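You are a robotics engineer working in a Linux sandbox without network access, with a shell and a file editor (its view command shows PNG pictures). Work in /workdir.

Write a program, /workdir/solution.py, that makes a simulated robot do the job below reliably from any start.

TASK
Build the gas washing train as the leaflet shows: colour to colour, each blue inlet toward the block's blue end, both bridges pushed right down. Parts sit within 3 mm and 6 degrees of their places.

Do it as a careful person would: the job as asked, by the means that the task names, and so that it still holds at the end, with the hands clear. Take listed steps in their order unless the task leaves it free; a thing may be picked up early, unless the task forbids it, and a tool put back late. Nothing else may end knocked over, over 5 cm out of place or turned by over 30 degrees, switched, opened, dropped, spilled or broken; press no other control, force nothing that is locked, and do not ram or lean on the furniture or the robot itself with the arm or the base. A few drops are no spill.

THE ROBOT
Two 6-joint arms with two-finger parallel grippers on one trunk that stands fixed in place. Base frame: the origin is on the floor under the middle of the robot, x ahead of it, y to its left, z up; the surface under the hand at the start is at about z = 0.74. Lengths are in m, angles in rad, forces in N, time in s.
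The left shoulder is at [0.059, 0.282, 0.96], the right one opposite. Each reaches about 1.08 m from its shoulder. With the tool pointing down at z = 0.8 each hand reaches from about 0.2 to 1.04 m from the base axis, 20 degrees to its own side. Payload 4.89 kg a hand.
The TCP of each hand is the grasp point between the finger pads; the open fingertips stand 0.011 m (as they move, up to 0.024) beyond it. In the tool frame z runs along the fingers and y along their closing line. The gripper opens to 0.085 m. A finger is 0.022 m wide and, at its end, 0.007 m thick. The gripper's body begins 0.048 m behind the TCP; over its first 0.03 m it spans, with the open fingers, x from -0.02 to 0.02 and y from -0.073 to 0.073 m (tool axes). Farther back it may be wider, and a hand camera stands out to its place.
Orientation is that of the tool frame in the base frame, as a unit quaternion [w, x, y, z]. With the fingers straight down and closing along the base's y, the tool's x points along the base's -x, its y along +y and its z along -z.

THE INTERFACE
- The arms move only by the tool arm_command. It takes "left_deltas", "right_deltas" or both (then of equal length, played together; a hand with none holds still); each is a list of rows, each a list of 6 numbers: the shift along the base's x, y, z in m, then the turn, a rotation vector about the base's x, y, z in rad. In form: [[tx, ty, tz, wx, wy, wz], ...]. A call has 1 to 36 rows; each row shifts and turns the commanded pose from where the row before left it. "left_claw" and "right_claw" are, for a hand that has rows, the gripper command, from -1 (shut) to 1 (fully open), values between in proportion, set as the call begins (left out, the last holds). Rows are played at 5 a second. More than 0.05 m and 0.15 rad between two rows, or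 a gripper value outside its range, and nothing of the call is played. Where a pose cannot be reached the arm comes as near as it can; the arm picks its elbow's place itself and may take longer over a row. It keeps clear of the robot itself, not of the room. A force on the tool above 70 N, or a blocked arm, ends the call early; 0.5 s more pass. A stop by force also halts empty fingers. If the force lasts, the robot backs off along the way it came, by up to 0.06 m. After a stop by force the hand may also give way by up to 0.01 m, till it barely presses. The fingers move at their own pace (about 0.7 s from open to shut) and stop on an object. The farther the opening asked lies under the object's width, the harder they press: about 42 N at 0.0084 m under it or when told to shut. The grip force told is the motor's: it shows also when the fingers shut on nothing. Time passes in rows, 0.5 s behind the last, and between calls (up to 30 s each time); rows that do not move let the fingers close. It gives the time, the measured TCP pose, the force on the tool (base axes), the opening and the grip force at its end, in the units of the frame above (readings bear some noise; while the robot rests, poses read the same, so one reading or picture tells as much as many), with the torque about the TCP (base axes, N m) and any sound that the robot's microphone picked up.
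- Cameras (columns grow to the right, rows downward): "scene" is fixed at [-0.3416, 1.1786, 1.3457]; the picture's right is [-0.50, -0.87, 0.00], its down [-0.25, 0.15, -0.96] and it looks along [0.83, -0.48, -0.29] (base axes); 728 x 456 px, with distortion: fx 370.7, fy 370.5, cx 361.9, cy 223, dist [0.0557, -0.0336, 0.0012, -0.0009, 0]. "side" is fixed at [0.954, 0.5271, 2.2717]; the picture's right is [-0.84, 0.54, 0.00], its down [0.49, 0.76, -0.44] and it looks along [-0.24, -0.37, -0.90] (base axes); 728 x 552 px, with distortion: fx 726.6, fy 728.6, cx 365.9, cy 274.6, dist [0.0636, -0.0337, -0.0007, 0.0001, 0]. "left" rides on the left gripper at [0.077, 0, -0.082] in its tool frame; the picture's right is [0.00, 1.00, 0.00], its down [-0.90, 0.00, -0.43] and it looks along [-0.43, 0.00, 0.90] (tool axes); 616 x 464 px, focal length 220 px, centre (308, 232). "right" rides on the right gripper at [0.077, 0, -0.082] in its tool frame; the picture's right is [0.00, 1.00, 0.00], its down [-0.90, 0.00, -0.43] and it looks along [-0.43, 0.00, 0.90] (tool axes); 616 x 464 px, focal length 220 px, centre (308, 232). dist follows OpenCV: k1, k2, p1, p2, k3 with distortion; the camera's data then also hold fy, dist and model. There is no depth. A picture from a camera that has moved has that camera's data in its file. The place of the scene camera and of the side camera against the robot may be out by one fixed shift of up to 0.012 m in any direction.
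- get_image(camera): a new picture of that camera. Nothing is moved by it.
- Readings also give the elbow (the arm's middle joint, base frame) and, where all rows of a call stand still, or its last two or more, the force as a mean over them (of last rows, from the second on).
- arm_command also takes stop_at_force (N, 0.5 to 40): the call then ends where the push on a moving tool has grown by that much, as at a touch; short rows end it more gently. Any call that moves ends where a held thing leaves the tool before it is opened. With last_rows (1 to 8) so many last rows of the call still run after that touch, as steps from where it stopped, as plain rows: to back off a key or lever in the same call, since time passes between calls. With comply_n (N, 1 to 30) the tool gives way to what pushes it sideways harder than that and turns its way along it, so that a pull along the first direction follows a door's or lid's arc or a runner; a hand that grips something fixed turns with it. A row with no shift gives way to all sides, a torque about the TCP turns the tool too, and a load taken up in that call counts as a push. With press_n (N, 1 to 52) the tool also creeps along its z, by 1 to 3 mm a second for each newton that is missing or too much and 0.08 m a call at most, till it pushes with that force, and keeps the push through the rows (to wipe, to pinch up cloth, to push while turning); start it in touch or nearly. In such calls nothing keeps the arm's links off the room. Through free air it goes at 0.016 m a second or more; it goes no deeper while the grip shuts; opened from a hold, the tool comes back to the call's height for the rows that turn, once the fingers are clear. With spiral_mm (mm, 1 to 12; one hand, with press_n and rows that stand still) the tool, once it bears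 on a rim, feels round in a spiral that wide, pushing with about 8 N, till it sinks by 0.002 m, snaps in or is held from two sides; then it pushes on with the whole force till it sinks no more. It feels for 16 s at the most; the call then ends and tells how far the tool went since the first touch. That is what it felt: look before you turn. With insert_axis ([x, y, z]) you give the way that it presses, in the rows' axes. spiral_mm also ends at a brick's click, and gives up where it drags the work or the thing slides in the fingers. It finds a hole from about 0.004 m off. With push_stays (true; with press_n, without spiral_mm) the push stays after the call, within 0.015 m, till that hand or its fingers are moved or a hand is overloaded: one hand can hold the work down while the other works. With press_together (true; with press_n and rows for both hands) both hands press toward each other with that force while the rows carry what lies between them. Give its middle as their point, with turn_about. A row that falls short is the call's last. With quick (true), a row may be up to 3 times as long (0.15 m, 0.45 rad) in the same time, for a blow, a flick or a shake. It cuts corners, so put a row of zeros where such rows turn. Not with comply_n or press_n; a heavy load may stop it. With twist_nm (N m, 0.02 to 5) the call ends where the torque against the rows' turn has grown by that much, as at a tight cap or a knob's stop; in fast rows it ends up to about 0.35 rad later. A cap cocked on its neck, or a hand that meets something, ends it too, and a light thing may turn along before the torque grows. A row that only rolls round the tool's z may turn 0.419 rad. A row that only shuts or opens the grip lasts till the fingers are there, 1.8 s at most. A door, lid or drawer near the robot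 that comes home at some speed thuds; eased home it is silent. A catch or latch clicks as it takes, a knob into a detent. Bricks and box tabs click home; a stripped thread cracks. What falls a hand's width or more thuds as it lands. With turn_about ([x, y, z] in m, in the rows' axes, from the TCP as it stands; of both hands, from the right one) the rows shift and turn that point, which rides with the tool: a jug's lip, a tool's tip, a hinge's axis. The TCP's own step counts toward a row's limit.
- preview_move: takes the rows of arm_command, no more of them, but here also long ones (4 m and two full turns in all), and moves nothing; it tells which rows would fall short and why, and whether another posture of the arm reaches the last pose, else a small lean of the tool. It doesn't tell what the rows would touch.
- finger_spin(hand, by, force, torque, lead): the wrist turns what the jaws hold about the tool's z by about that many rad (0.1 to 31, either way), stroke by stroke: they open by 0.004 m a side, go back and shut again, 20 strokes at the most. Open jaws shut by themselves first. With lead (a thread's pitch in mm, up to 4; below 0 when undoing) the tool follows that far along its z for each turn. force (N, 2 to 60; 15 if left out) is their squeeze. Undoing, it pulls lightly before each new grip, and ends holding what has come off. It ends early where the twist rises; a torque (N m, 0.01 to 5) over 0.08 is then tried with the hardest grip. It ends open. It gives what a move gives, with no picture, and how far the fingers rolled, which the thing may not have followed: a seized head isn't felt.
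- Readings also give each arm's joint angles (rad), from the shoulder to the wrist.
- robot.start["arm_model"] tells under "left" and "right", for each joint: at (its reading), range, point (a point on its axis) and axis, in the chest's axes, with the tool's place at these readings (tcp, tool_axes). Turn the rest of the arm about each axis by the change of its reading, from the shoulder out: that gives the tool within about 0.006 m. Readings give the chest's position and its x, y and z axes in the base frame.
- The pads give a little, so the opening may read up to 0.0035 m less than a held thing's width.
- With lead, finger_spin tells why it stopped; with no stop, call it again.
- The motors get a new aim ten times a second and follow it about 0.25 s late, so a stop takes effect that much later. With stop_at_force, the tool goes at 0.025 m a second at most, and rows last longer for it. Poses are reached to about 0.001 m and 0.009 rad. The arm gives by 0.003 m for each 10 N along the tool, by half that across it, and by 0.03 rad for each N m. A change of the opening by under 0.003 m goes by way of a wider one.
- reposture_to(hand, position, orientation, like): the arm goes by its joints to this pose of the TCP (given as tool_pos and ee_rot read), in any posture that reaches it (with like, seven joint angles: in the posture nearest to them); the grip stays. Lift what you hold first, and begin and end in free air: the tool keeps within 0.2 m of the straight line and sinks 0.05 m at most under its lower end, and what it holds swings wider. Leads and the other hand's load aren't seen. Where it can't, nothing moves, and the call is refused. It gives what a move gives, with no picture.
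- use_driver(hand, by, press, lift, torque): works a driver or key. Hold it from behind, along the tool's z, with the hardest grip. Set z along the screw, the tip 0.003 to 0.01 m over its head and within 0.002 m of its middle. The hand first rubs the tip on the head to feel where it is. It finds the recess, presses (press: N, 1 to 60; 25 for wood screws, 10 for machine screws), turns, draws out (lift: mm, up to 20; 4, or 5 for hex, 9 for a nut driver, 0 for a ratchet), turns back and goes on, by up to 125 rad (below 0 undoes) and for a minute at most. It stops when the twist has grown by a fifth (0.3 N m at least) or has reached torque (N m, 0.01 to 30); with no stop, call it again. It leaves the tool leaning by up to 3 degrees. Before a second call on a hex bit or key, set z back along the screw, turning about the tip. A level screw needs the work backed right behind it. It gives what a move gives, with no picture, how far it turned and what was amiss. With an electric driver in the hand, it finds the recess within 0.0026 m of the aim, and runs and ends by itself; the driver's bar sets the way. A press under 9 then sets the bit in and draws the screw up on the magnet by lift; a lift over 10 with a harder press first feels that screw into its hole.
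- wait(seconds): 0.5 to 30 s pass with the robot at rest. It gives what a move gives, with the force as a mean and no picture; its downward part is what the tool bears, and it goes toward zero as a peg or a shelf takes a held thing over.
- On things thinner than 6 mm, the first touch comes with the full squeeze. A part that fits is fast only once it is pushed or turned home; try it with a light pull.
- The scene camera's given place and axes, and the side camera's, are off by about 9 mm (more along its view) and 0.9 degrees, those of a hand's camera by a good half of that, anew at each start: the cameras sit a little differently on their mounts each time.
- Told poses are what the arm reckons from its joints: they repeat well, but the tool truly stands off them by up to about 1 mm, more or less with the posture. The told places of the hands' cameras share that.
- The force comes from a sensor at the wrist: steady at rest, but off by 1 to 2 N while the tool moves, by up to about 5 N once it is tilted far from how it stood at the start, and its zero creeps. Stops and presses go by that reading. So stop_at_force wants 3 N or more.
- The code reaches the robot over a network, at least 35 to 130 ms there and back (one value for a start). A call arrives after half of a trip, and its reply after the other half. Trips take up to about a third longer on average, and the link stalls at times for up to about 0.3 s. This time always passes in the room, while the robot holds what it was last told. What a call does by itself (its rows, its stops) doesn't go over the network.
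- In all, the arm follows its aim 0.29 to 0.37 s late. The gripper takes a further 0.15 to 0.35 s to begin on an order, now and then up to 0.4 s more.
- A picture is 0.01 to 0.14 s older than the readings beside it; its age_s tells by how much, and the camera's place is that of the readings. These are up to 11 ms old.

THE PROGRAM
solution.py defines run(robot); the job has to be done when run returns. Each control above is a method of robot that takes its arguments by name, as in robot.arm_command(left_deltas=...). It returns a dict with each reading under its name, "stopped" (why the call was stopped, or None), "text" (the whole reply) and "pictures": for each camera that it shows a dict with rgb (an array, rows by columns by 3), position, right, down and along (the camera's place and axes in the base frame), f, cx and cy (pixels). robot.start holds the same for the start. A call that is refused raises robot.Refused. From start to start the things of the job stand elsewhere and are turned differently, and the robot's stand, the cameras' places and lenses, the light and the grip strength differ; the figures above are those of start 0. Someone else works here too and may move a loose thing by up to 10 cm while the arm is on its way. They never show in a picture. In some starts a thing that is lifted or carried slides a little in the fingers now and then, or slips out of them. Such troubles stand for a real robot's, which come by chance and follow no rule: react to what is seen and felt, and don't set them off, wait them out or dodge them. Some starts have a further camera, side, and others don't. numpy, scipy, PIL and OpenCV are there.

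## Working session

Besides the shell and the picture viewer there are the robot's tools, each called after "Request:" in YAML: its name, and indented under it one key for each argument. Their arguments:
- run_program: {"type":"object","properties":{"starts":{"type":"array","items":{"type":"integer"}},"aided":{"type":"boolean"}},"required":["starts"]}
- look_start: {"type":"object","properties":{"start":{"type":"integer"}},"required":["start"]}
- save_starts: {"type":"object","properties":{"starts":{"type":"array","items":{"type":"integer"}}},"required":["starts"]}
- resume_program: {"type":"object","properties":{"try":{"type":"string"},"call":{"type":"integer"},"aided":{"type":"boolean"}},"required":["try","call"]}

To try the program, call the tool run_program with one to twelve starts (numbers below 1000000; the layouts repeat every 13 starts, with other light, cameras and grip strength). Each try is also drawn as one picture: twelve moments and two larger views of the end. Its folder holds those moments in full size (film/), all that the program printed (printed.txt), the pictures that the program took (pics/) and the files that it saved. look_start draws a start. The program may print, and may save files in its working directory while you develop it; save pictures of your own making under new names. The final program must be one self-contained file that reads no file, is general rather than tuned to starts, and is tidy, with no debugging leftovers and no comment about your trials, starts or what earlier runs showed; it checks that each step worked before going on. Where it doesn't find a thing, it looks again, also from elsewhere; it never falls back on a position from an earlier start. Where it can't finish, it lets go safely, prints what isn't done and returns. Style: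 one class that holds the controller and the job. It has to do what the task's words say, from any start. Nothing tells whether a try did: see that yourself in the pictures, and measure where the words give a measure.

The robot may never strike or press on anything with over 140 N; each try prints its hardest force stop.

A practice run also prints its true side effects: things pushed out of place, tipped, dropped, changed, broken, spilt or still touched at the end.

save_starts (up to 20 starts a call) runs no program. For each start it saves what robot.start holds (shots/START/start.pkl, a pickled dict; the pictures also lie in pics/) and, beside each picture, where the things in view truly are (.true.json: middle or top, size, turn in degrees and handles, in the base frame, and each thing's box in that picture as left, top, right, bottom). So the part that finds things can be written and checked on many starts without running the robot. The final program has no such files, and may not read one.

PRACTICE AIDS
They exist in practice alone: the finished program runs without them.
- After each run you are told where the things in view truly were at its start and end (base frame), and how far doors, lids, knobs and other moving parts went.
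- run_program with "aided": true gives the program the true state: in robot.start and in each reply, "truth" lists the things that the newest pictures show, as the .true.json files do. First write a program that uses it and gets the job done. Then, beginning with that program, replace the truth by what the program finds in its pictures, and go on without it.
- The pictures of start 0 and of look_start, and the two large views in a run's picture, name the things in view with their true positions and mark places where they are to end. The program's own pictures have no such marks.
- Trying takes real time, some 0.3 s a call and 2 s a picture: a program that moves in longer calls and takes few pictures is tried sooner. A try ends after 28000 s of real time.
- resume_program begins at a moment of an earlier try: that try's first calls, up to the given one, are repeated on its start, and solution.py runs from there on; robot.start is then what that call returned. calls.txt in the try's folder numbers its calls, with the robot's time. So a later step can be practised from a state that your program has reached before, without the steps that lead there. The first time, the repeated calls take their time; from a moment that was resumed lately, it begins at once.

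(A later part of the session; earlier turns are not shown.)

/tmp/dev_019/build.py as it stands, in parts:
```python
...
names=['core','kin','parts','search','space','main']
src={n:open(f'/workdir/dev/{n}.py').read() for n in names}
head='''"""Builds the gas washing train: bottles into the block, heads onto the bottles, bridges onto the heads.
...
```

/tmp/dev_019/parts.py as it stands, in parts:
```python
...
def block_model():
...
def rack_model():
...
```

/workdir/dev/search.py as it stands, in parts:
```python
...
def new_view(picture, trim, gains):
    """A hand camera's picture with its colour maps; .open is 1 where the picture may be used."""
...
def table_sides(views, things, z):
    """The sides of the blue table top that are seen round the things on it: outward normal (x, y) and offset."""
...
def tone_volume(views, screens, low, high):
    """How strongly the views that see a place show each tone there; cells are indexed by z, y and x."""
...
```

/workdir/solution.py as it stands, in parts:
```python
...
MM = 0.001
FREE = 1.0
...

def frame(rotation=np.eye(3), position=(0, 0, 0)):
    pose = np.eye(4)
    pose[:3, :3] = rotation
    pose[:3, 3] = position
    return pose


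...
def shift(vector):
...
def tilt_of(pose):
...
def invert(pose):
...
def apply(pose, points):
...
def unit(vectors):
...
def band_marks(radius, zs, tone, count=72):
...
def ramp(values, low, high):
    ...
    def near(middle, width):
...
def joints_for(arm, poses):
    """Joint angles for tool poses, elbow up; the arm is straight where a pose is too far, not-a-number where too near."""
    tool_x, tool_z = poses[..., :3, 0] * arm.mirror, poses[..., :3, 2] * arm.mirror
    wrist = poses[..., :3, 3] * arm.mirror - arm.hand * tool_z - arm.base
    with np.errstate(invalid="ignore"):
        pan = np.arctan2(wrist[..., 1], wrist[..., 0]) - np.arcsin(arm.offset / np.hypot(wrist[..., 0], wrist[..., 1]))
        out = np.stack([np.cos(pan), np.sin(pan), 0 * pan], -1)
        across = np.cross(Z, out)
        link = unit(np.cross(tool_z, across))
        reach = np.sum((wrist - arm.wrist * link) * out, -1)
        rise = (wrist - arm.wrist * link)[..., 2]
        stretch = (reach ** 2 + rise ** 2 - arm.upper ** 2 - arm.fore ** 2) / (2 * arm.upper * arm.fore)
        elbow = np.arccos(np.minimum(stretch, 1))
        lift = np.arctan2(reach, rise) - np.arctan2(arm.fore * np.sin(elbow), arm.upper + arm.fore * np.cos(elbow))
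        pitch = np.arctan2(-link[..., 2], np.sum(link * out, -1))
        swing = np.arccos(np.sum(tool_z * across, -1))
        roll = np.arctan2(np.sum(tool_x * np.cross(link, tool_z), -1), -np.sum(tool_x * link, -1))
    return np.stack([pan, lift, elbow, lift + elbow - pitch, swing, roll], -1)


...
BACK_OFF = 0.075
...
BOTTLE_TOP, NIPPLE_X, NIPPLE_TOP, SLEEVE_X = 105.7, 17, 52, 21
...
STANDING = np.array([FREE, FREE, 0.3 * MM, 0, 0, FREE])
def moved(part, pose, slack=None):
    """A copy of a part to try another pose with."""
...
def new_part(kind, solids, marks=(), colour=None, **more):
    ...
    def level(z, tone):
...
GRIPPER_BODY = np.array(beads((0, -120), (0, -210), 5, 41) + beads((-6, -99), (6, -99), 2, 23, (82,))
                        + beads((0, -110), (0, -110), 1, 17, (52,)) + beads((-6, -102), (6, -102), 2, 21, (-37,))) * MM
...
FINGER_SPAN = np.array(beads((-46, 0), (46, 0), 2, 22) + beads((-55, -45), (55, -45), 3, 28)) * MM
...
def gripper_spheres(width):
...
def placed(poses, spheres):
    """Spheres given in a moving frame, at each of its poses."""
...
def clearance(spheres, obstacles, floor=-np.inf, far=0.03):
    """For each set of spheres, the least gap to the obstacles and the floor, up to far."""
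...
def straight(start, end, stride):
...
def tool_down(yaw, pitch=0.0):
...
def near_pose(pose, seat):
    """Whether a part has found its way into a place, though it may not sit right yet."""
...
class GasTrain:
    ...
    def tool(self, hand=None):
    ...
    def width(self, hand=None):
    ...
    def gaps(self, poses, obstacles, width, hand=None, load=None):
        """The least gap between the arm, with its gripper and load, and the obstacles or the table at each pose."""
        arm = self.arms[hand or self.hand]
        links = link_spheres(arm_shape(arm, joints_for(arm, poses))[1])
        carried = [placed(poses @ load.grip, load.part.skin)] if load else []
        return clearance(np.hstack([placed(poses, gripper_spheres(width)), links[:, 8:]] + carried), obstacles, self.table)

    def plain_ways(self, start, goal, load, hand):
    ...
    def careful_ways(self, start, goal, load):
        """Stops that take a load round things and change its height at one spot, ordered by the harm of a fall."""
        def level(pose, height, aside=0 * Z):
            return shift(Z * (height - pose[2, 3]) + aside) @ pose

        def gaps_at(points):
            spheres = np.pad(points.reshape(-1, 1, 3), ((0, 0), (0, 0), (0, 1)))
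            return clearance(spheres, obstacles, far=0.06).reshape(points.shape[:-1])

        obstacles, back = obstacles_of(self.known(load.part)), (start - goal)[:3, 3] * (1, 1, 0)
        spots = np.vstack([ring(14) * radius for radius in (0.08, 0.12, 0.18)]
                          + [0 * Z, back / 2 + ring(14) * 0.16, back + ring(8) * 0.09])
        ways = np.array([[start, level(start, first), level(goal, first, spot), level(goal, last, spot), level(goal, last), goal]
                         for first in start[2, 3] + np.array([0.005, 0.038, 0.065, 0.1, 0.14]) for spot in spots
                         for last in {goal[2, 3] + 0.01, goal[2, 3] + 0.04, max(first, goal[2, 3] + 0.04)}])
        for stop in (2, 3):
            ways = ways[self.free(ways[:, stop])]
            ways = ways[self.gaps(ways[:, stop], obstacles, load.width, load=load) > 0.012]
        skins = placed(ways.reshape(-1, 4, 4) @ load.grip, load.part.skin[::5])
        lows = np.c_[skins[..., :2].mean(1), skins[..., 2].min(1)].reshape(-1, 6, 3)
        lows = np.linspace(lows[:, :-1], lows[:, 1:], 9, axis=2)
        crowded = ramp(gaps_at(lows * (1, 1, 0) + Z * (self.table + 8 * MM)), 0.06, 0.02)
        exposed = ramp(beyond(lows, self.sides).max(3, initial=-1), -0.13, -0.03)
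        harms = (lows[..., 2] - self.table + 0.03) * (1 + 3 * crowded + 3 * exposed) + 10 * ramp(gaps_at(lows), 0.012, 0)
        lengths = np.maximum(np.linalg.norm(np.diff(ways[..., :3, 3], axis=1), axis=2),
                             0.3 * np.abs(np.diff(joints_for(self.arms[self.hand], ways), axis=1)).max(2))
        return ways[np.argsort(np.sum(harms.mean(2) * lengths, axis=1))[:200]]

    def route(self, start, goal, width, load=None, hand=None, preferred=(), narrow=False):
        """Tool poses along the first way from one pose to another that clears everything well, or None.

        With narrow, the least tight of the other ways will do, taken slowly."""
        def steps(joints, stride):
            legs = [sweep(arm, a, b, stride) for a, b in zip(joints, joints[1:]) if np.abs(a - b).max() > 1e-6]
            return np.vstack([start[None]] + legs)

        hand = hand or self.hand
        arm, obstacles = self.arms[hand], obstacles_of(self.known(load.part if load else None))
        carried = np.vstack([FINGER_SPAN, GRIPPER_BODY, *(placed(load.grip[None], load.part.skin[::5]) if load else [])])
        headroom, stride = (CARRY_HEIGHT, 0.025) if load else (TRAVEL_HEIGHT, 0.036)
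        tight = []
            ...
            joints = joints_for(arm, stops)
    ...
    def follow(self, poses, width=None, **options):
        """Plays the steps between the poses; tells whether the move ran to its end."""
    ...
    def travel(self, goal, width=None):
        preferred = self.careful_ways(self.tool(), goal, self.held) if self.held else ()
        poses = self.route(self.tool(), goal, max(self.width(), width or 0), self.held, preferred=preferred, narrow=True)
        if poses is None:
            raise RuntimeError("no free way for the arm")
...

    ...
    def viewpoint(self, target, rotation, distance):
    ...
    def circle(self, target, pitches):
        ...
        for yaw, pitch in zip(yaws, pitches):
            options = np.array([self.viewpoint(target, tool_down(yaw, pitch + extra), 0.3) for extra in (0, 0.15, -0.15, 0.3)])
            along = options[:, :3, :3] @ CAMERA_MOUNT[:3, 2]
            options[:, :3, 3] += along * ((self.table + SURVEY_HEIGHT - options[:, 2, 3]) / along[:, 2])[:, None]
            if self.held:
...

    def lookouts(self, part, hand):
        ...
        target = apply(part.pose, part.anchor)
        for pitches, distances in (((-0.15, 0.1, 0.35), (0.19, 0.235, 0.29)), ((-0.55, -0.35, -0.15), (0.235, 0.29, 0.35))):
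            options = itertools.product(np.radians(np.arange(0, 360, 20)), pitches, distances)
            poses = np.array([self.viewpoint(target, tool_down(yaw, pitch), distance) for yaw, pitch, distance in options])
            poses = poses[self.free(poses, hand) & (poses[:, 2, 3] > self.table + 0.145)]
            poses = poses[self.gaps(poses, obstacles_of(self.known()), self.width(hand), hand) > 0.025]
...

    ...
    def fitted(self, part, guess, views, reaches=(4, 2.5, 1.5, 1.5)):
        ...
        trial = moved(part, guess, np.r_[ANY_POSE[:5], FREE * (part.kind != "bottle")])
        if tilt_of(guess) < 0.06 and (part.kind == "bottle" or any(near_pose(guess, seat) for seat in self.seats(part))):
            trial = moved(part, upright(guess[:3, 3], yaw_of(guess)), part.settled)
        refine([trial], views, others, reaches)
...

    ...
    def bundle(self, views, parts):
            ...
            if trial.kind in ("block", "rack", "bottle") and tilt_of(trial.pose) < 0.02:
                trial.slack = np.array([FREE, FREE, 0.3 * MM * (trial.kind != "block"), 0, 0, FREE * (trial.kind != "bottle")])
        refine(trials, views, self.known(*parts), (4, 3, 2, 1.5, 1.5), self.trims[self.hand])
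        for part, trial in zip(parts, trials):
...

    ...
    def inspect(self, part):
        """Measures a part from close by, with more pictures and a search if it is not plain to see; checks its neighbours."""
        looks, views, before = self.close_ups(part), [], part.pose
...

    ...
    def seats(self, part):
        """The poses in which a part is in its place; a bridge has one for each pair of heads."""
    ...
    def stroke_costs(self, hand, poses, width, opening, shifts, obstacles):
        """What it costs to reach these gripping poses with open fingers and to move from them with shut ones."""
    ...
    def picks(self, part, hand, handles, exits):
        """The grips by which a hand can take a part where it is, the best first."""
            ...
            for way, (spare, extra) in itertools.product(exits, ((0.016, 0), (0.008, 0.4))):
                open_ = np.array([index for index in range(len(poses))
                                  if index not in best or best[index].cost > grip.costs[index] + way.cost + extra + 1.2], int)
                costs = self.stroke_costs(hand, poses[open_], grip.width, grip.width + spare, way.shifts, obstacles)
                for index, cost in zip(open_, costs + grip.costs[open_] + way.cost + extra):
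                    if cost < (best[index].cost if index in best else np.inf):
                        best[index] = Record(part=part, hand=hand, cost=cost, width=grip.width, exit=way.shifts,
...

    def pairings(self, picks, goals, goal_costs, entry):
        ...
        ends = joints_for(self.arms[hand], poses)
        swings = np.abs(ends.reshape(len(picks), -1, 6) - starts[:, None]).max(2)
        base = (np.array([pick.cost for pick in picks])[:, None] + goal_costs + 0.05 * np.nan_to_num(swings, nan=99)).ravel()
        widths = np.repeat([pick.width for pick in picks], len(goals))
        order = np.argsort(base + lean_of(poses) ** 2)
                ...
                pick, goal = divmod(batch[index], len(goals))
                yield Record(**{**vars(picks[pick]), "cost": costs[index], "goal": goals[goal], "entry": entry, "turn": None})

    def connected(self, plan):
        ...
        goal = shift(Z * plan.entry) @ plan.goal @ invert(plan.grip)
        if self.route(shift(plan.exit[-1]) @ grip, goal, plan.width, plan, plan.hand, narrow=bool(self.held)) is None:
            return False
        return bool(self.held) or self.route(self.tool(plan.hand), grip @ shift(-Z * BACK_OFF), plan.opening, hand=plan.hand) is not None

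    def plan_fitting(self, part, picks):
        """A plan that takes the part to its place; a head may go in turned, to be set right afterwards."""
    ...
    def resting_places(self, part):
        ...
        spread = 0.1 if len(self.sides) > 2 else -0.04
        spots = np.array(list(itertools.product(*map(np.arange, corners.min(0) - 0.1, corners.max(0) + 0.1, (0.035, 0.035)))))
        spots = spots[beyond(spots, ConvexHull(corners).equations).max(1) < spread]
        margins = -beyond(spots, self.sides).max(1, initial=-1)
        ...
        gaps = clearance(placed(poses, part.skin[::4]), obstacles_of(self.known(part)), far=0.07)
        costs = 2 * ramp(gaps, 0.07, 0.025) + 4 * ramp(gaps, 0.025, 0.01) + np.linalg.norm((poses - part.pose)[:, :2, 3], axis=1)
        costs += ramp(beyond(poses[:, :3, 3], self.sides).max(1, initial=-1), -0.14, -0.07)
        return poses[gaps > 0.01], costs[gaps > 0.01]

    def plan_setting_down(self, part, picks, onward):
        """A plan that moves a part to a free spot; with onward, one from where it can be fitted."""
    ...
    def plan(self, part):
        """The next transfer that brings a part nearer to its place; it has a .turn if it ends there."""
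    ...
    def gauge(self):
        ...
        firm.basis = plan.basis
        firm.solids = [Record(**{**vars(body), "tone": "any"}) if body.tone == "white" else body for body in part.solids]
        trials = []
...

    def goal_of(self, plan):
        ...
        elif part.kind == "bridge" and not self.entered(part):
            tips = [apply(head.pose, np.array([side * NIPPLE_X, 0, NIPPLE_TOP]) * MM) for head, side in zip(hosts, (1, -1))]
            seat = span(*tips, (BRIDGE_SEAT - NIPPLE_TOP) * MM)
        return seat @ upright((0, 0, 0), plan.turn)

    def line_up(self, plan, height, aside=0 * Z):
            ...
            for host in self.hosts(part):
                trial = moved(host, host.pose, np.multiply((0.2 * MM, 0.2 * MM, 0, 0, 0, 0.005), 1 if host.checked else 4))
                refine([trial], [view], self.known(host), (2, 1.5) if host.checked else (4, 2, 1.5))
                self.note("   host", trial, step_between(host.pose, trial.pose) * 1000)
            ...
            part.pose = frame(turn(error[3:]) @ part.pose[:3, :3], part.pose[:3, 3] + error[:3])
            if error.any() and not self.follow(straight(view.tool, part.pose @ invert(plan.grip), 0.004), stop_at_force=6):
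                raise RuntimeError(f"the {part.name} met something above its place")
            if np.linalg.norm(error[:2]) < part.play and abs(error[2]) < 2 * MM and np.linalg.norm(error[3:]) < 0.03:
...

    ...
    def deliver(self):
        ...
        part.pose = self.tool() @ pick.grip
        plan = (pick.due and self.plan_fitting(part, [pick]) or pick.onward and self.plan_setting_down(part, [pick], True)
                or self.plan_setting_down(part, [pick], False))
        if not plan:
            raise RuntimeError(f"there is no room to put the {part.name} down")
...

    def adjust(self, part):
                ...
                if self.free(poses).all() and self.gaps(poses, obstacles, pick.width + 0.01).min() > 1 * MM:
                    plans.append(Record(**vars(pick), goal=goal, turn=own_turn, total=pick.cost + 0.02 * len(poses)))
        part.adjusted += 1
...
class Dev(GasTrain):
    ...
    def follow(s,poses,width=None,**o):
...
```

```bash
cd /workdir; sed -n 20,200p dev/parts.py; cat dev/search.py
```

```text
def moved(part, pose, slack=None):
    """A copy of a part to try another pose with."""
    return Record(**{**vars(part), "pose": pose, "slack": part.slack if slack is None else np.array(slack, float)})


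def new_part(kind, solids, marks=(), colour=None, **more):
    part = Record(kind=kind, colour=colour, name=f"{colour} {kind}" if colour else kind, solids=solids,
                  marks=list(marks), pose=None, basis=np.eye(4), slack=np.array(ANY_POSE), support=0.0, samples=0)
    vars(part).update(more, skin=np.pad(np.vstack([body.skin for body in solids]), ((0, 0), (0, 1))))
    return part


def block_model():
    top = BLOCK_TOP
    marks = [edge_marks([(-106, -38, top), (122, -38, top), (122, 38, top), (-106, 38, top)], closed=False),
             edge_marks([(-106.2, -35, top), (-106.2, 35, top)], "blue", closed=False, step=3)]
    for index, colour in enumerate(COLOURS):
        x = (index - 1) * PITCH
        marks += [circle_marks(x, 0, top, 21.5), circle_marks(x, -29.7, top, 5.2, colour, 16)]
    return new_part("block", [box((-126, 122), (-38, 38), (0, top))], marks, slack=STANDING, needs=0.8)


def rack_model():
    solids = [box((-62.5, 62.5), (-85, 85), (0, 12)), box((-62.5, -6.5), (-85, 85), (82, 100))]
    solids += [box((-62.5, -6.5), ys, (12, 82)) for ys in ((-85, -79), (79, 85))]
    solids += [lathe([(3, 12), (3, 34)], x=43.5, y=y, clear=True) for y in (-61, -19, 19, 61)]
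    marks = [rectangle_marks((-62.5, -6.5), (-85, 85), 100),
             edge_marks([(-6.5, -85, 12), (62.5, -85, 12), (62.5, 85, 12), (-6.5, 85, 12)], closed=False)]
    marks += [circle_marks(-34.5, y, 100, 13) for y in (-56, 0, 56)]
    return new_part("rack", solids, marks, slack=STANDING, needs=0.7)


def leaflet_model():
    corners = np.array([(-210, -96, 3), (210, -96, 3), (210, 45, 263), (-210, 45, 263)])
    slope = unit(corners[2] - corners[1])
    sheet = frame(np.c_[X, slope, np.cross(X, slope)], corners[:2].mean(0) * MM)
    solids = [box((-212, 212), (0, 299), (-6, 0), pose=sheet), box((-210, 210), (-96, 96), (0, 2))]
    marks = [edge_marks(corners, "white", sheet[:3, 2], step=12)]
    return new_part("leaflet", solids, marks, slack=STANDING, needs=0.6)


def probes(tone, weight, *rings):
    """Places that should (weight above 0) or should not show a tone, as rings of x, radius, z and count."""
    points = np.vstack([ring(count) * radius + (x, 0, z) for x, radius, z, count in rings]) * MM
    return Record(tone=tone, points=points, weight=weight / len(points))


def bottle_model(colour):
    solids = [lathe([(20.8, 0), (20.8, 76)]), lathe([(17, 76), (17, BOTTLE_TOP)]),
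              lathe([(12.6, 86), (12.6, 103)], tone="white", clear=True)]
    signs = [probes(colour, 1, (0, 20.8, 61, 16)), probes(colour, -0.5, (0, 0, 61, 1)),
             probes(colour, -0.7, (0, 33, 61, 8), (0, 20.8, 40, 8), (0, 20.8, 82, 8))]
    return new_part("bottle", solids, [band_marks(20.8, (53.2, 68.5), f"pale {colour}")], colour, signs=signs, tone=colour,
                    anchor=np.array([0, 0, 61 * MM]), blob=14 * MM, needs=0.55, settled=(FREE, FREE, 0.3 * MM, 0, 0, 0),
                    entries=(0.033,), play=1.2 * MM, pushed=(5 * MM, 28 * MM), home=14 * MM, limits=(1.6 * MM, 2 * MM, 0.05, 0.05))


def head_model(colour):
    nipple = [(3.87, NIPPLE_TOP - 1.8), (2.9, NIPPLE_TOP - 0.3)]
    solids = [lathe([(16.8, 0), (16.8, 14), (14.8, 15.9)], tone=colour),
              lathe([(10.3, -21), (11.8, -18), (12.25, 0)], tone="white"),
              lathe([(3.87, 32)] + nipple, x=NIPPLE_X, tone="white"),
              lathe([(3.87, 35.5)] + nipple, x=-NIPPLE_X, tone="blue"),
              lathe([(5.95, 30.3), (5.95, 35.5)], x=-NIPPLE_X, tone="blue"),
              lathe([(4.5 if colour == "green" else 3.2, -DIP_TUBE[colour]), (3.2, -21)], clear=True)]
    for side in (-1, 1):
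        solids += [lathe([(4, 0), (4, 17)], x=side * 4.5, z=16, lean=side * 45, clear=True),
                   lathe([(4, 26.5), (4, 32)], x=side * NIPPLE_X, clear=True)]
    signs = [probes(colour, 1, (0, 13, 8, 8)), probes(colour, -0.5, (0, 9, -8, 4), (0, 9, 24, 4), (0, 24, 8, 8)),
             probes("blue", 1, (-NIPPLE_X, 0, 33, 1), (-NIPPLE_X, 0, 40, 1), (-NIPPLE_X, 0, 47, 1)),
             probes("blue", -0.7, (-NIPPLE_X, 13, 40, 4)),
             probes("white", 0.3, (NIPPLE_X, 0, 37, 1), (NIPPLE_X, 0, 47, 1)), probes("white", 0.3, (0, 7, -12, 4))]
    return new_part("head", solids, (), colour, signs=signs, tone=colour, anchor=np.array([0, 0, 8 * MM]),
                    blob=7 * MM, needs=0.52, settled=(FREE, FREE, FREE, 0.004, 0.004, FREE),
                    entries=((DIP_TUBE[colour] + 14) * MM, 0.028), play=1 * MM, pushed=(5 * MM, 18 * MM), home=8 * MM,
                    limits=(2.8 * MM, 2 * MM, 0.05, 0.04))


def bridge_model():
    solids = [lathe([(7.6, 0), (7.6, 18.7), (6.0, 20.4)], x=side * SLEEVE_X, tone="red") for side in (-1, 1)]
    solids += [lathe([(4.5, 19), (4.5, 40)], x=side * SLEEVE_X, clear=True) for side in (-1, 1)]
    solids += [lathe([(4.5, -22), (4.5, 22)], z=41.3, lean=90, clear=True)]
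    signs = [probes("red", 1, *[(side * SLEEVE_X, 3, z, 3) for side in (-1, 1) for z in (4, 15)]),
             probes("red", -1, *[(side * SLEEVE_X, 15, 9.5, 6) for side in (-1, 1)])]
    return new_part("bridge", solids, signs=signs, tone="red", anchor=np.array([SLEEVE_X, 0, 9.5]) * MM,
                    blob=4 * MM, needs=0.6, settled=(FREE, FREE, FREE, 0.003, FREE, FREE), entries=(0.02,),
                    play=0.6 * MM, pushed=(-FREE, 16 * MM), home=4.5 * MM, limits=(1.5 * MM, 2 * MM, 0.06, 0.05))
from parts import *


def new_view(picture, trim, gains):
    """A hand camera's picture with its colour maps; .open is 1 where the picture may be used."""
    image = picture["rgb"].astype(np.float32) * gains
    axes = Rotation.from_matrix(np.c_[picture["right"], picture["down"], picture["along"]]).as_matrix()
    return Record(told=frame(axes, picture["position"]), trim=trim, image=image, maps=tone_maps(image),
                  open=np.pad(np.ones(np.subtract(image.shape[:2], 8), np.float32), 4), focal=picture["f"],
                  centre=np.array([picture["cx"], picture["cy"]]) - 0.5)


def mask_out(view, spheres, margin):
    local = apply(invert(camera_pose(view)), spheres[:, :3])
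    ahead = local[:, 2] > 0.03
    radii = (spheres[ahead, 3] + margin) * view.focal / local[ahead, 2] + 3
    for pixel, radius in zip(project(view, local[ahead]).round().astype(int).tolist(), radii.astype(int).tolist()):
        cv2.circle(view.open, pixel, radius, 0, -1)


def new_grid(low, high, step):
    return Record(low=np.array(low[:2], float), step=step,
                  size=tuple(np.ceil((np.array(high[:2]) - low[:2]) / step).astype(int)))


def plan_map(view, image, grid, z):
    """The picture as it falls on the level z; rows run along y and columns along x."""
    to_camera = invert(camera_pose(view))
    local = np.c_[to_camera[:3, :2] * grid.step, apply(to_camera, np.r_[grid.low, z])]
    lens = np.array([[view.focal, 0, view.centre[0]], [0, view.focal, view.centre[1]], [0, 0, 1]])
    return cv2.warpPerspective(image, lens @ local, grid.size, flags=cv2.INTER_LINEAR | cv2.WARP_INVERSE_MAP)


def worth(view):
    """How much each pixel tells about the table top: nothing where it looks level or shows the gripper."""
    rows, columns = np.indices(view.open.shape)
    rays = unit(np.dstack([columns - view.centre[0], rows - view.centre[1], np.full(rows.shape, view.focal)]))
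    return (view.open * ramp(-rays @ camera_pose(view)[2, :3], 0.3, 0.6)).astype(np.float32)


def peaks(scores, spread, count):
    """Indices of the highest local maxima, the best first."""
    found = np.argwhere((scores == ndimage.maximum_filter(scores, spread)) & (scores > 0))
    return found[np.argsort(-scores[tuple(found.T)])[:count]]


def standing_guesses(part, views, low, high, count=4):
    """Likely poses of a thing that stands on the table, from the edges and colours of its marks."""
    grid, fine = new_grid(low, high, 5 * MM), new_grid(np.array(low) - 1.25 * MM, high, 2.5 * MM)
    weights = [worth(view) for view in views]
    border = 50
    levels = {}

    def level(z, tone):
        if (z, tone) not in levels:
            total, seen = 0.0, 0.0
            for view, weight in zip(views, weights):
                share = plan_map(view, weight, grid, TABLE + z)
                if tone:
                    values = plan_map(view, view.maps[tone], fine, TABLE + z)
                    values = cv2.resize(cv2.dilate(values, np.ones((3, 3))), grid.size, interpolation=cv2.INTER_AREA)
                else:
                    plan = plan_map(view, view.image, fine, TABLE + z)
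                    along_x, along_y = (cv2.Sobel(plan, -1, *order) / 4 for order in ((1, 0), (0, 1)))
                    doubled = np.dstack([(along_x ** 2 - along_y ** 2).sum(2), 2 * (along_x * along_y).sum(2)])
                    doubled /= np.linalg.norm(doubled, axis=2, keepdims=True) + 25 ** 2
                    values = cv2.resize(cv2.GaussianBlur(doubled, (0, 0), 1), grid.size, interpolation=cv2.INTER_AREA)
                    values = values[..., 0] + 1j * values[..., 1]
                total, seen = total + values * share, seen + share
            levels[z, tone] = np.pad(total / (seen + 0.5), border)
        return levels[z, tone]

    probes = []
    for marks in part.marks:
        for point, out, _ in marks.rows[::4].reshape(-1, 3, 3):
            if abs(out[2]) < 0.01 or abs(out[0]) < 0.01:
                probes.append((point, np.arctan2(out[1], out[0]), level(round(point[2], 2), None)))
            if marks.tone:
                inside = point - out * (5 * MM)
                probes.append((inside, None, level(round(inside[2], 2), marks.tone)))
    yaws = np.radians(np.arange(0, 360, 4))
    scores = np.zeros((len(yaws),) + grid.size[::-1], np.float32)
    for score, yaw in zip(scores, yaws):
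        for point, angle, values in probes:
            column, row = np.round(turn(Z * yaw) @ point / grid.step).astype(int)[:2] + border
            window = values[row:row + grid.size[1], column:column + grid.size[0]]
            score += window if angle is None else (window * np.complex64(np.exp(-2j * (angle + yaw)))).real
    return [upright(np.r_[grid.low + np.array([column, row]) * grid.step, TABLE], yaws[index])
            for index, row, column in peaks(scores, 9, count)]


def table_sides(views, things, z):
    """The sides of the blue table top that are seen round the things on it: outward normal (x, y) and offset."""
    middle = things.mean(0)
    grid = new_grid(middle - 1, middle + 1, 5 * MM)
    shares = np.array([plan_map(view, worth(view), grid, z) for view in views])
    blues = np.array([plan_map(view, view.image @ np.float32([-1, 0, 1]) / (view.image.sum(2) + 10), grid, z)
                      for view in views])
    blue = np.sum(blues * shares, axis=0) / (shares.sum(0) + 0.01)
    blue = np.clip(blue / np.quantile(blue[160:240, 160:240], 0.8), 0, 1)
    slopes = np.dstack(np.gradient(blue)[::-1])
    rows, columns = np.nonzero((np.linalg.norm(slopes, axis=2) > 0.1) & (ndimage.minimum_filter(shares.sum(0), 5) > 0.9))
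    places, slopes = grid.low + np.c_[columns, rows] * grid.step, slopes[rows, columns]
    lines = []
    for normal in ring(360)[:, :2]:
        first = (things[:, :2] @ normal).max()
        drops = -slopes @ normal * ramp(np.abs(unit(slopes) @ normal), 0.9, 0.97)
        votes, offsets = np.histogram(places @ normal, 200, (first, first + 1), weights=drops)
        votes = np.convolve(votes, (0.5, 1, 0.5), "same")
        lines.append((*normal, -offsets[np.argmax(votes)] - 2.5 * MM, votes.max()))
    lines = np.reshape(lines, (4, 90, 4))
    sides = lines[:, np.argmax(lines[..., 3].sum(0))]
    return sides[sides[:, 3] > 18, :3]


def hit_heights(view, parts):
    """For each pixel, the height at which its ray first meets an opaque solid of the parts."""
    camera = camera_pose(view)
    heights = np.zeros(view.open.shape, np.float32)
    for part in parts:
        for body in part.solids:
            if body.clear:
                continue
            flat = pixels_of(view, apply(part.pose, body.points))
            low, high = (np.clip(corner, 0, heights.shape[::-1]).astype(int) for corner in (flat.min(0), flat.max(0) + 2))
            rows, columns = np.mgrid[low[1]:high[1], low[0]:high[0]]
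            rays = np.stack([columns - view.centre[0], rows - view.centre[1], 0 * rows + view.focal], -1) @ camera[:3, :3].T
            planes = body.planes @ invert(part.pose)
            slope = (rays @ planes[:, :3].T).astype(np.float32)
            crossing = -np.float32(planes @ camera[:, 3]) / np.where(np.abs(slope) < 1e-6, 1e-6, slope)
            enter = np.where(slope < -1e-6, crossing, 0).max(2)
            hit = enter < np.where(slope >= -1e-6, crossing, 9).min(2)
            window = heights[low[1]:high[1], low[0]:high[0]]
            window[:] = np.maximum(window, hit * (camera[2, 3] + enter * rays[..., 2]))
    return heights


def tone_volume(views, screens, low, high):
    """How strongly the views that see a place show each tone there; cells are indexed by z, y and x."""
    grid = new_grid(low, high, 3 * MM)
    levels = np.arange(low[2], high[2], grid.step)
    totals = np.zeros((len(levels),) + grid.size[::-1] + (len(TONES) + 1,), np.float32)
    for view in views:
        layers = np.dstack([view.maps[tone] for tone in TONES] + [np.ones_like(view.open)]) * worth(view)[..., None]
        heights = hit_heights(view, screens)
        for total, z in zip(totals, levels):
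            total += plan_map(view, layers, grid, z) * (plan_map(view, heights, grid, z) < z)[..., None]
    totals /= totals[..., -1:] + 0.7
    return Record(low=np.array(low, float), step=grid.step, tones=dict(zip(TONES, np.moveaxis(totals, -1, 0))))


def orientations(kind):
    if kind == "bottle":
        return np.array([turn(axis * tilt) for axis in ring(24) for tilt in np.radians((30, 60, 90))])
    angles = [(yaw, tilt, spin - yaw) for tilt in np.arange(0, 121, 10)
              for yaw in np.linspace(0, 360, int(36 * np.sin(np.radians(tilt))) + 1, endpoint=False)
              for spin in np.arange(0, 360, 12)]
    return Rotation.from_euler("ZYZ", angles, degrees=True).as_matrix()


def sign_scores(part, volume, rotations, origins):
    scores = 0.0
    for sign in part.signs:
        points = sign.points @ np.swapaxes(rotations, 1, 2) + origins[:, None]
        cells = np.moveaxis((points - volume.low) / volume.step, 2, 0)[::-1]
        scores = scores + sign.weight * ndimage.map_coordinates(volume.tones[sign.tone], cells, order=1).sum(1)
    return scores


def upright_guesses(part, volume, z, count):
    """Likely poses of a part that stands upright with its origin at the height z."""
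    level = int(round((z + part.anchor[2] - volume.low[2]) / volume.step))
    if not 0 <= level < len(volume.tones[part.tone]):
        return []
    plan = ndimage.gaussian_filter(volume.tones[part.tone][level], part.blob / volume.step)
    cells = np.argwhere(plan > (0.015 if part.kind == "bottle" else 0.3))
    origins = np.c_[volume.low[:2] + cells[:, ::-1] * volume.step, np.full(len(cells), z)]
    yaws = np.arange(0, 2 * np.pi, 9 if part.kind == "bottle" else 0.2)
    scores = np.zeros(plan.shape + yaws.shape)
    for index, yaw in enumerate(yaws):
        scores[cells[:, 0], cells[:, 1], index] = sign_scores(part, volume, turn(Z * yaw)[None], origins)
    return [upright(np.r_[volume.low[:2] + np.array([column, row]) * volume.step, z], yaws[index])
            for row, column, index in peaks(scores, 9, count)]


def tumbled_guesses(part, volume, table, count):
    """Likely poses of a part that lies or leans: its orientations are tried round each blob of its colour."""
    coarse = ndimage.uniform_filter(volume.tones[part.tone], 2)[::2, ::2, ::2]
    blobs = peaks(ndimage.gaussian_filter(coarse, part.blob / volume.step / 2, mode="constant"), 3, count + 4)
    rotations = orientations(part.kind)
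    drops = (part.skin[:, :3] @ rotations[:, 2].T).min(0)
    nudges = np.array(list(itertools.product((-1, 0, 1), repeat=3))) * part.blob * 0.45
    found = []
    for blob in volume.low + (2 * blobs[:, ::-1] - 0.5) * volume.step:
        origins = blob - rotations @ part.anchor
        scores = sign_scores(part, volume, rotations, origins) - (origins[:, 2] + drops < table - 12 * MM)
        best = np.repeat(np.argsort(-scores)[:150], len(nudges))
        origins = origins[best] + np.resize(nudges, (len(best), 3))
        scores = sign_scores(part, volume, rotations[best], origins) - (origins[:, 2] + drops[best] < table - 6 * MM)
        for _ in range(3):
            index = np.argmax(scores)
            found.append((scores[index], frame(rotations[best[index]], origins[index])))
            scores[np.einsum("nij,ij->n", rotations[best], rotations[best[index]]) > 2.7] = -9
    return [pose for score, pose in sorted(found, key=lambda entry: -entry[0])[:count] if score > 0.03]
```

```bash
cd /workdir; cp -r dev /tmp/dev_before_tidy; python3 - <<'E'
import sys; sys.path.insert(0,'/workdir/dev'); from ed import *
sub('kin','''"""Joint angles for tool poses, elbow up; the arm is straight where a pose is too far, not-a-number where too near."""''',
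 '''"""Joint angles for tool poses, elbow up: a straight arm where a pose is too far, not-a-number where too near."""''')
sub('parts','''    return new_part("bottle", solids, [band_marks(20.8, (53.2, 68.5), f"pale {colour}")], colour, signs=signs, tone=colour,
                    anchor=np.array([0, 0, 61 * MM]), blob=14 * MM, needs=0.55, settled=(FREE, FREE, 0.3 * MM, 0, 0, 0),
                    entries=(0.033,), play=1.2 * MM, pushed=(5 * MM, 28 * MM), home=14 * MM, limits=(1.6 * MM, 2 * MM, 0.05, 0.05))
''','''    marks = [band_marks(20.8, (53.2, 68.5), f"pale {colour}")]
    return new_part("bottle", solids, marks, colour, signs=signs, tone=colour, anchor=np.array([0, 0, 61 * MM]),
                    blob=14 * MM, needs=0.55, settled=(FREE, FREE, 0.3 * MM, 0, 0, 0), entries=(0.033,), play=1.2 * MM,
                    pushed=(5 * MM, 28 * MM), home=14 * MM, limits=(1.6 * MM, 2 * MM, 0.05, 0.05))
''')
sub('parts','''def new_part(kind, solids, marks=(), colour=None, **more):
''','''def new_part(kind, solids, marks=(), colour=None, **more):
    """A thing's model: its pieces, its painted or sharp outlines, and whatever more is known about it.

    To find it: signs (where its tones show), anchor and blob (middle and size of its main coloured piece), needs
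    (the support that a fit must have) and settled (its freedoms when it stands in place).
    To fit it: entries (heights at which it is lined up), play (how well), pushed (between which heights left it is
    pushed on), home (the height under which it is in) and limits (errors beyond which it is set right)."""
''')
sub('search','''    rows, columns = np.nonzero((np.linalg.norm(slopes, axis=2) > 0.1) & (ndimage.minimum_filter(shares.sum(0), 5) > 0.9))
''','''    seen = ndimage.minimum_filter(shares.sum(0), 5) > 0.9
    rows, columns = np.nonzero(seen & (np.linalg.norm(slopes, axis=2) > 0.1))
''')
sub('search','''            low, high = (np.clip(corner, 0, heights.shape[::-1]).astype(int) for corner in (flat.min(0), flat.max(0) + 2))
''','''            low, high = np.clip([flat.min(0), flat.max(0) + 2], 0, heights.shape[::-1]).astype(int)
''')
sub('search','''            rays = np.stack([columns - view.centre[0], rows - view.centre[1], 0 * rows + view.focal], -1) @ camera[:3, :3].T
''','''            rays = pixel_rays(view, rows, columns) @ camera[:3, :3].T
''')
sub('search','''def worth(view):
    """How much each pixel tells about the table top: nothing where it looks level or shows the gripper."""
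    rows, columns = np.indices(view.open.shape)
    rays = unit(np.dstack([columns - view.centre[0], rows - view.centre[1], np.full(rows.shape, view.focal)]))
''','''def pixel_rays(view, rows, columns):
    return np.stack([columns - view.centre[0], rows - view.centre[1], np.full(rows.shape, view.focal)], -1)


def worth(view):
    """How much each pixel tells about the table top: nothing where it looks level or shows the gripper."""
    rays = unit(pixel_rays(view, *np.indices(view.open.shape)))
''')
sub('main','''        return clearance(np.hstack([placed(poses, gripper_spheres(width)), links[:, 8:]] + carried), obstacles, self.table)
''','''        spheres = np.hstack([placed(poses, gripper_spheres(width)), links[:, 8:]] + carried)
        return clearance(spheres, obstacles, self.table)
''')
sub('main','''        ways = np.array([[start, level(start, first), level(goal, first, spot), level(goal, last, spot), level(goal, last), goal]
''','''        ways = np.array([[start, level(start, first), level(goal, first, spot), level(goal, last, spot),
                          level(goal, last), goal]
''')
sub('main','''        harms = (lows[..., 2] - self.table + 0.03) * (1 + 3 * crowded + 3 * exposed) + 10 * ramp(gaps_at(lows), 0.012, 0)
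''','''        falls = lows[..., 2] - self.table + 0.03
        harms = falls * (1 + 3 * crowded + 3 * exposed) + 10 * ramp(gaps_at(lows), 0.012, 0)
''')
sub('main','''        carried = np.vstack([FINGER_SPAN, GRIPPER_BODY, *(placed(load.grip[None], load.part.skin[::5]) if load else [])])
''','''        skin = placed(load.grip[None], load.part.skin[::5]) if load else []
        carried = np.vstack([FINGER_SPAN, GRIPPER_BODY, *skin])
''')
sub('main','''        poses = self.route(self.tool(), goal, max(self.width(), width or 0), self.held, preferred=preferred, narrow=True)
''','''        widest = max(self.width(), width or 0)
        poses = self.route(self.tool(), goal, widest, self.held, preferred=preferred, narrow=True)
''')
sub('main','''            options = np.array([self.viewpoint(target, tool_down(yaw, pitch + extra), 0.3) for extra in (0, 0.15, -0.15, 0.3)])
''','''            options = np.array([self.viewpoint(target, tool_down(yaw, pitch + extra), 0.3)
                                for extra in (0, 0.15, -0.15, 0.3)])
''')
sub('main','''        for pitches, distances in (((-0.15, 0.1, 0.35), (0.19, 0.235, 0.29)), ((-0.55, -0.35, -0.15), (0.235, 0.29, 0.35))):
            options = itertools.product(np.radians(np.arange(0, 360, 20)), pitches, distances)
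            poses = np.array([self.viewpoint(target, tool_down(yaw, pitch), distance) for yaw, pitch, distance in options])
''','''        nearby, slanting = ((-0.15, 0.1, 0.35), (0.19, 0.235, 0.29)), ((-0.55, -0.35, -0.15), (0.235, 0.29, 0.35))
        for pitches, distances in (nearby, slanting):
            options = itertools.product(np.radians(np.arange(0, 360, 20)), pitches, distances)
            poses = np.array([self.viewpoint(target, tool_down(yaw, pitch), far) for yaw, pitch, far in options])
''')
sub('main','''        if tilt_of(guess) < 0.06 and (part.kind == "bottle" or any(near_pose(guess, seat) for seat in self.seats(part))):
''','''        seated = any(near_pose(guess, seat) for seat in self.seats(part))
        if tilt_of(guess) < 0.06 and (part.kind == "bottle" or seated):
''')
sub('main','''                trial.slack = np.array([FREE, FREE, 0.3 * MM * (trial.kind != "block"), 0, 0, FREE * (trial.kind != "bottle")])
''','''                trial.slack = STANDING * (1, 1, trial.kind != "block", 1, 1, trial.kind != "bottle")
''')
sub('main','''"""Measures a part from close by, with more pictures and a search if it is not plain to see; checks its neighbours."""''',
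'''"""Measures a part from close by, with more pictures and a search if need be, and checks its neighbours."""''')
sub('main','''                open_ = np.array([index for index in range(len(poses))
                                  if index not in best or best[index].cost > grip.costs[index] + way.cost + extra + 1.2], int)
                costs = self.stroke_costs(hand, poses[open_], grip.width, grip.width + spare, way.shifts, obstacles)
                for index, cost in zip(open_, costs + grip.costs[open_] + way.cost + extra):
''','''                least = grip.costs + way.cost + extra
                worth_trying = np.flatnonzero([index not in best or best[index].cost > cost + 1.2
                                               for index, cost in enumerate(least)])
                costs = self.stroke_costs(hand, poses[worth_trying], grip.width, grip.width + spare, way.shifts,
                                          obstacles)
                for index, cost in zip(worth_trying, costs + least[worth_trying]):
''')
sub('main','''        swings = np.abs(ends.reshape(len(picks), -1, 6) - starts[:, None]).max(2)
        base = (np.array([pick.cost for pick in picks])[:, None] + goal_costs + 0.05 * np.nan_to_num(swings, nan=99)).ravel()
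''','''        swings = np.nan_to_num(np.abs(ends.reshape(len(picks), -1, 6) - starts[:, None]).max(2), nan=99)
        base = (np.array([pick.cost for pick in picks])[:, None] + goal_costs + 0.05 * swings).ravel()
''')
sub('main','''                yield Record(**{**vars(picks[pick]), "cost": costs[index], "goal": goals[goal], "entry": entry, "turn": None})
''','''                yield altered(picks[pick], cost=costs[index], goal=goals[goal], entry=entry, turn=None)
''')
sub('core','''def frame(rotation''','''def altered(record, **changes):
    return Record(**{**vars(record), **changes})


def frame(rotation''')
sub('parts','''    return Record(**{**vars(part), "pose": pose, "slack": part.slack if slack is None else np.array(slack, float)})
''','''    return altered(part, pose=pose, slack=part.slack if slack is None else np.array(slack, float))
''')
sub('main','''        if self.route(shift(plan.exit[-1]) @ grip, goal, plan.width, plan, plan.hand, narrow=bool(self.held)) is None:
            return False
        return bool(self.held) or self.route(self.tool(plan.hand), grip @ shift(-Z * BACK_OFF), plan.opening, hand=plan.hand) is not None
''','''        if self.route(shift(plan.exit[-1]) @ grip, goal, plan.width, plan, plan.hand, narrow=bool(self.held)) is None:
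            return False
        hover = grip @ shift(-Z * BACK_OFF)
        return bool(self.held) or self.route(self.tool(plan.hand), hover, plan.opening, hand=plan.hand) is not None
''')
sub('main','''        spots = np.array(list(itertools.product(*map(np.arange, corners.min(0) - 0.1, corners.max(0) + 0.1, (0.035, 0.035)))))
''','''        lines = [np.arange(low - 0.1, high + 0.1, 0.035) for low, high in zip(corners.min(0), corners.max(0))]
        spots = np.array(list(itertools.product(*lines)))
''')
sub('main','''        costs = 2 * ramp(gaps, 0.07, 0.025) + 4 * ramp(gaps, 0.025, 0.01) + np.linalg.norm((poses - part.pose)[:, :2, 3], axis=1)
''','''        costs = 2 * ramp(gaps, 0.07, 0.025) + 4 * ramp(gaps, 0.025, 0.01)
        costs += np.linalg.norm((poses - part.pose)[:, :2, 3], axis=1)
''')
sub('main','''[Record(**{**vars(body), "tone": "any"}) if body''','''[altered(body, tone="any") if body''')
sub('main','''            tips = [apply(head.pose, np.array([side * NIPPLE_X, 0, NIPPLE_TOP]) * MM) for head, side in zip(hosts, (1, -1))]
''','''            tips = [apply(head.pose, (X * side * NIPPLE_X + Z * NIPPLE_TOP) * MM) for head, side in zip(hosts, (1, -1))]
''')
sub('main','''                trial = moved(host, host.pose, np.multiply((0.2 * MM, 0.2 * MM, 0, 0, 0, 0.005), 1 if host.checked else 4))
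''','''                slack = np.array([0.2 * MM, 0.2 * MM, 0, 0, 0, 0.005]) * (1 if host.checked else 4)
                trial = moved(host, host.pose, slack)
''')
sub('main','''            if error.any() and not self.follow(straight(view.tool, part.pose @ invert(plan.grip), 0.004), stop_at_force=6):
''','''            correction = straight(view.tool, part.pose @ invert(plan.grip), 0.004)
            if error.any() and not self.follow(correction, stop_at_force=6):
''')
sub('main','''        plan = (pick.due and self.plan_fitting(part, [pick]) or pick.onward and self.plan_setting_down(part, [pick], True)
''','''        plan = (pick.due and self.plan_fitting(part, [pick])
                or pick.onward and self.plan_setting_down(part, [pick], True)
''')
sub('main','''plans.append(Record(**vars(pick), goal=goal,''','''plans.append(altered(pick, goal=goal,''')
E
python3 dev/build.py; python3 - <<'E'
import ast,re
s=open('/workdir/solution.py').read(); t=ast.parse(s)
names=[n.name for n in ast.walk(t) if isinstance(n,ast.FunctionDef)]+[x.id for n in t.body if isinstance(n,ast.Assign) for tt in n.targets for x in ast.walk(tt) if isinstance(x,ast.Name)]
print([n for n in names if len(re.findall(r'\b'+n+r'\b',s))<2])
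print(len([n for n in ast.walk(t) if isinstance(n,ast.ClassDef)]), 'note' in s)
E
```

```text
1983 lines; longest 120
['__init__']
1 False
```

```bash
cd /workdir; cat dev/mock.py | head -50; cat > /tmp/eq.py <<'E'
import sys,pickle,hashlib; sys.path.insert(0,sys.argv[1])
import numpy as np
from main import *
D=pickle.load(open('/workdir/runs/024_start250/log.pkl','rb'))
views=[new_view(e['picture'],D['trims'][e['hand']],np.ones(3,'f4')) for e in D['log'][3:14]]
P=D['log'][16]['poses']; b=moved(block_model(),P[0]); r=moved(rack_model(),P[1])
v=tone_volume(views,[b,r],np.r_[P[1][:2,3]-.3,.742],np.r_[P[1][:2,3]+.3,.9])
print([float(x.sum()) for x in v.tones.values()], table_sides(views,np.array([P[0][:3,3],P[1][:3,3]]),.74).round(4).tolist())
E
python3 /tmp/eq.py /tmp/dev_before_tidy; python3 /tmp/eq.py /workdir/dev; python3 dev/dry.py L0 L9:1 L3 | cut -c1-200
```

```text
import sys,pickle; sys.path.insert(0,'/workdir/dev')
from devrun import *
class Mock:
    def __init__(s,start):
        s.start=pickle.load(open(f'/workdir/shots/{start}/start.pkl','rb')); s.r=dict(s.start)
    def arm_command(s,**k):
        for h in HANDS:
            if h+'_deltas' in k:
                w,x,y,z=s.r[h+'_ee_rot']; R=Rotation.from_quat([x,y,z,w]); p=np.array(s.r[h+'_tool_pos'])
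                for row in k[h+'_deltas']:
                    assert np.linalg.norm(row[:3])<.05 and np.linalg.norm(row[3:])<.15,row
                    p=p+row[:3]; R=Rotation.from_rotvec(row[3:])*R
                x,y,z,w=R.as_quat(); s.r=dict(s.r); s.r[h+'_ee_rot']=[w,x,y,z]; s.r[h+'_tool_pos']=list(p)
                s.r['time_s']+=len(k[h+'_deltas'])*.2+.5
                if h+'_claw' in k: s.r[h+'_width']=(k[h+'_claw']+1)/2*OPEN
        s.r['stopped']=None; s.r['text']='time'; return s.r
    def get_image(s,camera): return {'pictures':s.start['pictures']}
def replay(run,upto=None):
    """controller with the logged views of a run"""
    D=pickle.load(open(f'/workdir/runs/{run}/log.pkl','rb'))
    m=Mock.__new__(Mock); m.start=D['start']; m.r=dict(D['start']); j=Dev(m); j.D=D
    for h in HANDS: j.trims[h][:]=D['trims'][h]
    j.table=D['table']; j.sides=D.get('sides',j.sides); j.all=list(j.views)
    class Lazy:
        def __init__(s): s.cache={}
        def __len__(s): return len(D['log'][:upto])
        def __getitem__(s,i):
            if isinstance(i,slice): return [s[k] for k in range(len(s))[i]]
            i=range(len(s))[i]
            if i not in s.cache:
                if len(s.cache)>24: s.cache.pop(next(iter(s.cache)))
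                e=D['log'][i]; keep=j.reading; j.reading=e['reading']; s.cache[i]=GasTrain.view_of(j,e['hand'],e['picture']); j.reading=keep
            return s.cache[i]
    for e in D['log'][2:upto]:
        j.reading=m.r=e['reading']; j.hand=e['hand']; j.calibrated.add(e['hand'])
        if len(j.gains[e['hand']])<10: j.gains[e['hand']].append(white_gains(e['picture']['rgb']))
    j.all=Lazy(); j.views=j.all[-9:]
    for p,q in zip(j.everything(),D['poses'] if upto is None or upto>=len(D['log']) else D['log'][upto]['poses']): p.pose=q
    return j
CENTRE={'bottle':52.5,'bridge':23,'red head':3.5,'yellow head':-16.5,'green head':-16.5}
def against(part,pose,T):
    """distance (mm) from the nearest true thing of that name, tilt difference"""
    c=apply(pose,[0,0,CENTRE.get(part.name,CENTRE.get(part.kind))*MM])
    C=[t for t in T if t['name'].split()[-1]==part.kind and (part.colour or 'glass') in t['name'] and 'wash' not in t['name']]
    t=min(C,key=lambda t:np.linalg.norm(c-t['centre']))
    return 1000*np.linalg.norm(c-t['centre']),np.degrees(np.arccos(np.clip(pose[2,2],-1,1)))-t['tilt']
def centre_error(part,pose,T):
    c=apply(pose,[0,0,CENTRE.get(part.name,CENTRE.get(part.kind))*MM])
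    C=[t for t in T if t['name'].split()[-1]==part.kind and (part.colour or 'glass') in t['name'] and 'wash' not in t['name']]
    if not C: return None
[8359.599609375, 3080.00146484375, 3305.0458984375, 6299.287109375, 555555.125] [[-0.7071, 0.7071, 0.2885], [-0.7071, -0.7071, 0.1938], [0.7071, -0.7071, -0.9814]]
[8359.599609375, 3080.00146484375, 3305.0458984375, 6299.287109375, 555555.125] [[-0.7071, 0.7071, 0.2885], [-0.7071, -0.7071, 0.1938], [0.7071, -0.7071, -0.9814]]
L0 s0 stand 0 ok 24s rbo:r0.5 ybo:r0.5 gbo:r0.5 rhe~r6.1 rhe:r3.6 yhe:r2.7 ghe~r5.0 ghe:r2.1 bbr:r2.8 bbr:r5.6 
L9 s1 stand 9 ok 19s rbo:r0.6 ybo:r0.5 gbo:r0.5 rhe~l7.4 rhe:r3.3 yhe:r1.4 ghe:r1.4 bbr:r0.5 bbr:r2.9 
L3 s0 stand 3 ok 15s rbo:r0.5 ybo:r0.6 gbo:r0.5 rhe:r1.2 yhe:r2.5 ghe~r4.3 ghe:r2.0 bbr:r0.4 bbr:r0.8 
```

```bash
cd /workdir; python3 dev/build.py; cp solution.py dev/final_025.py.txt
```

```text
1983 lines; longest 120
```

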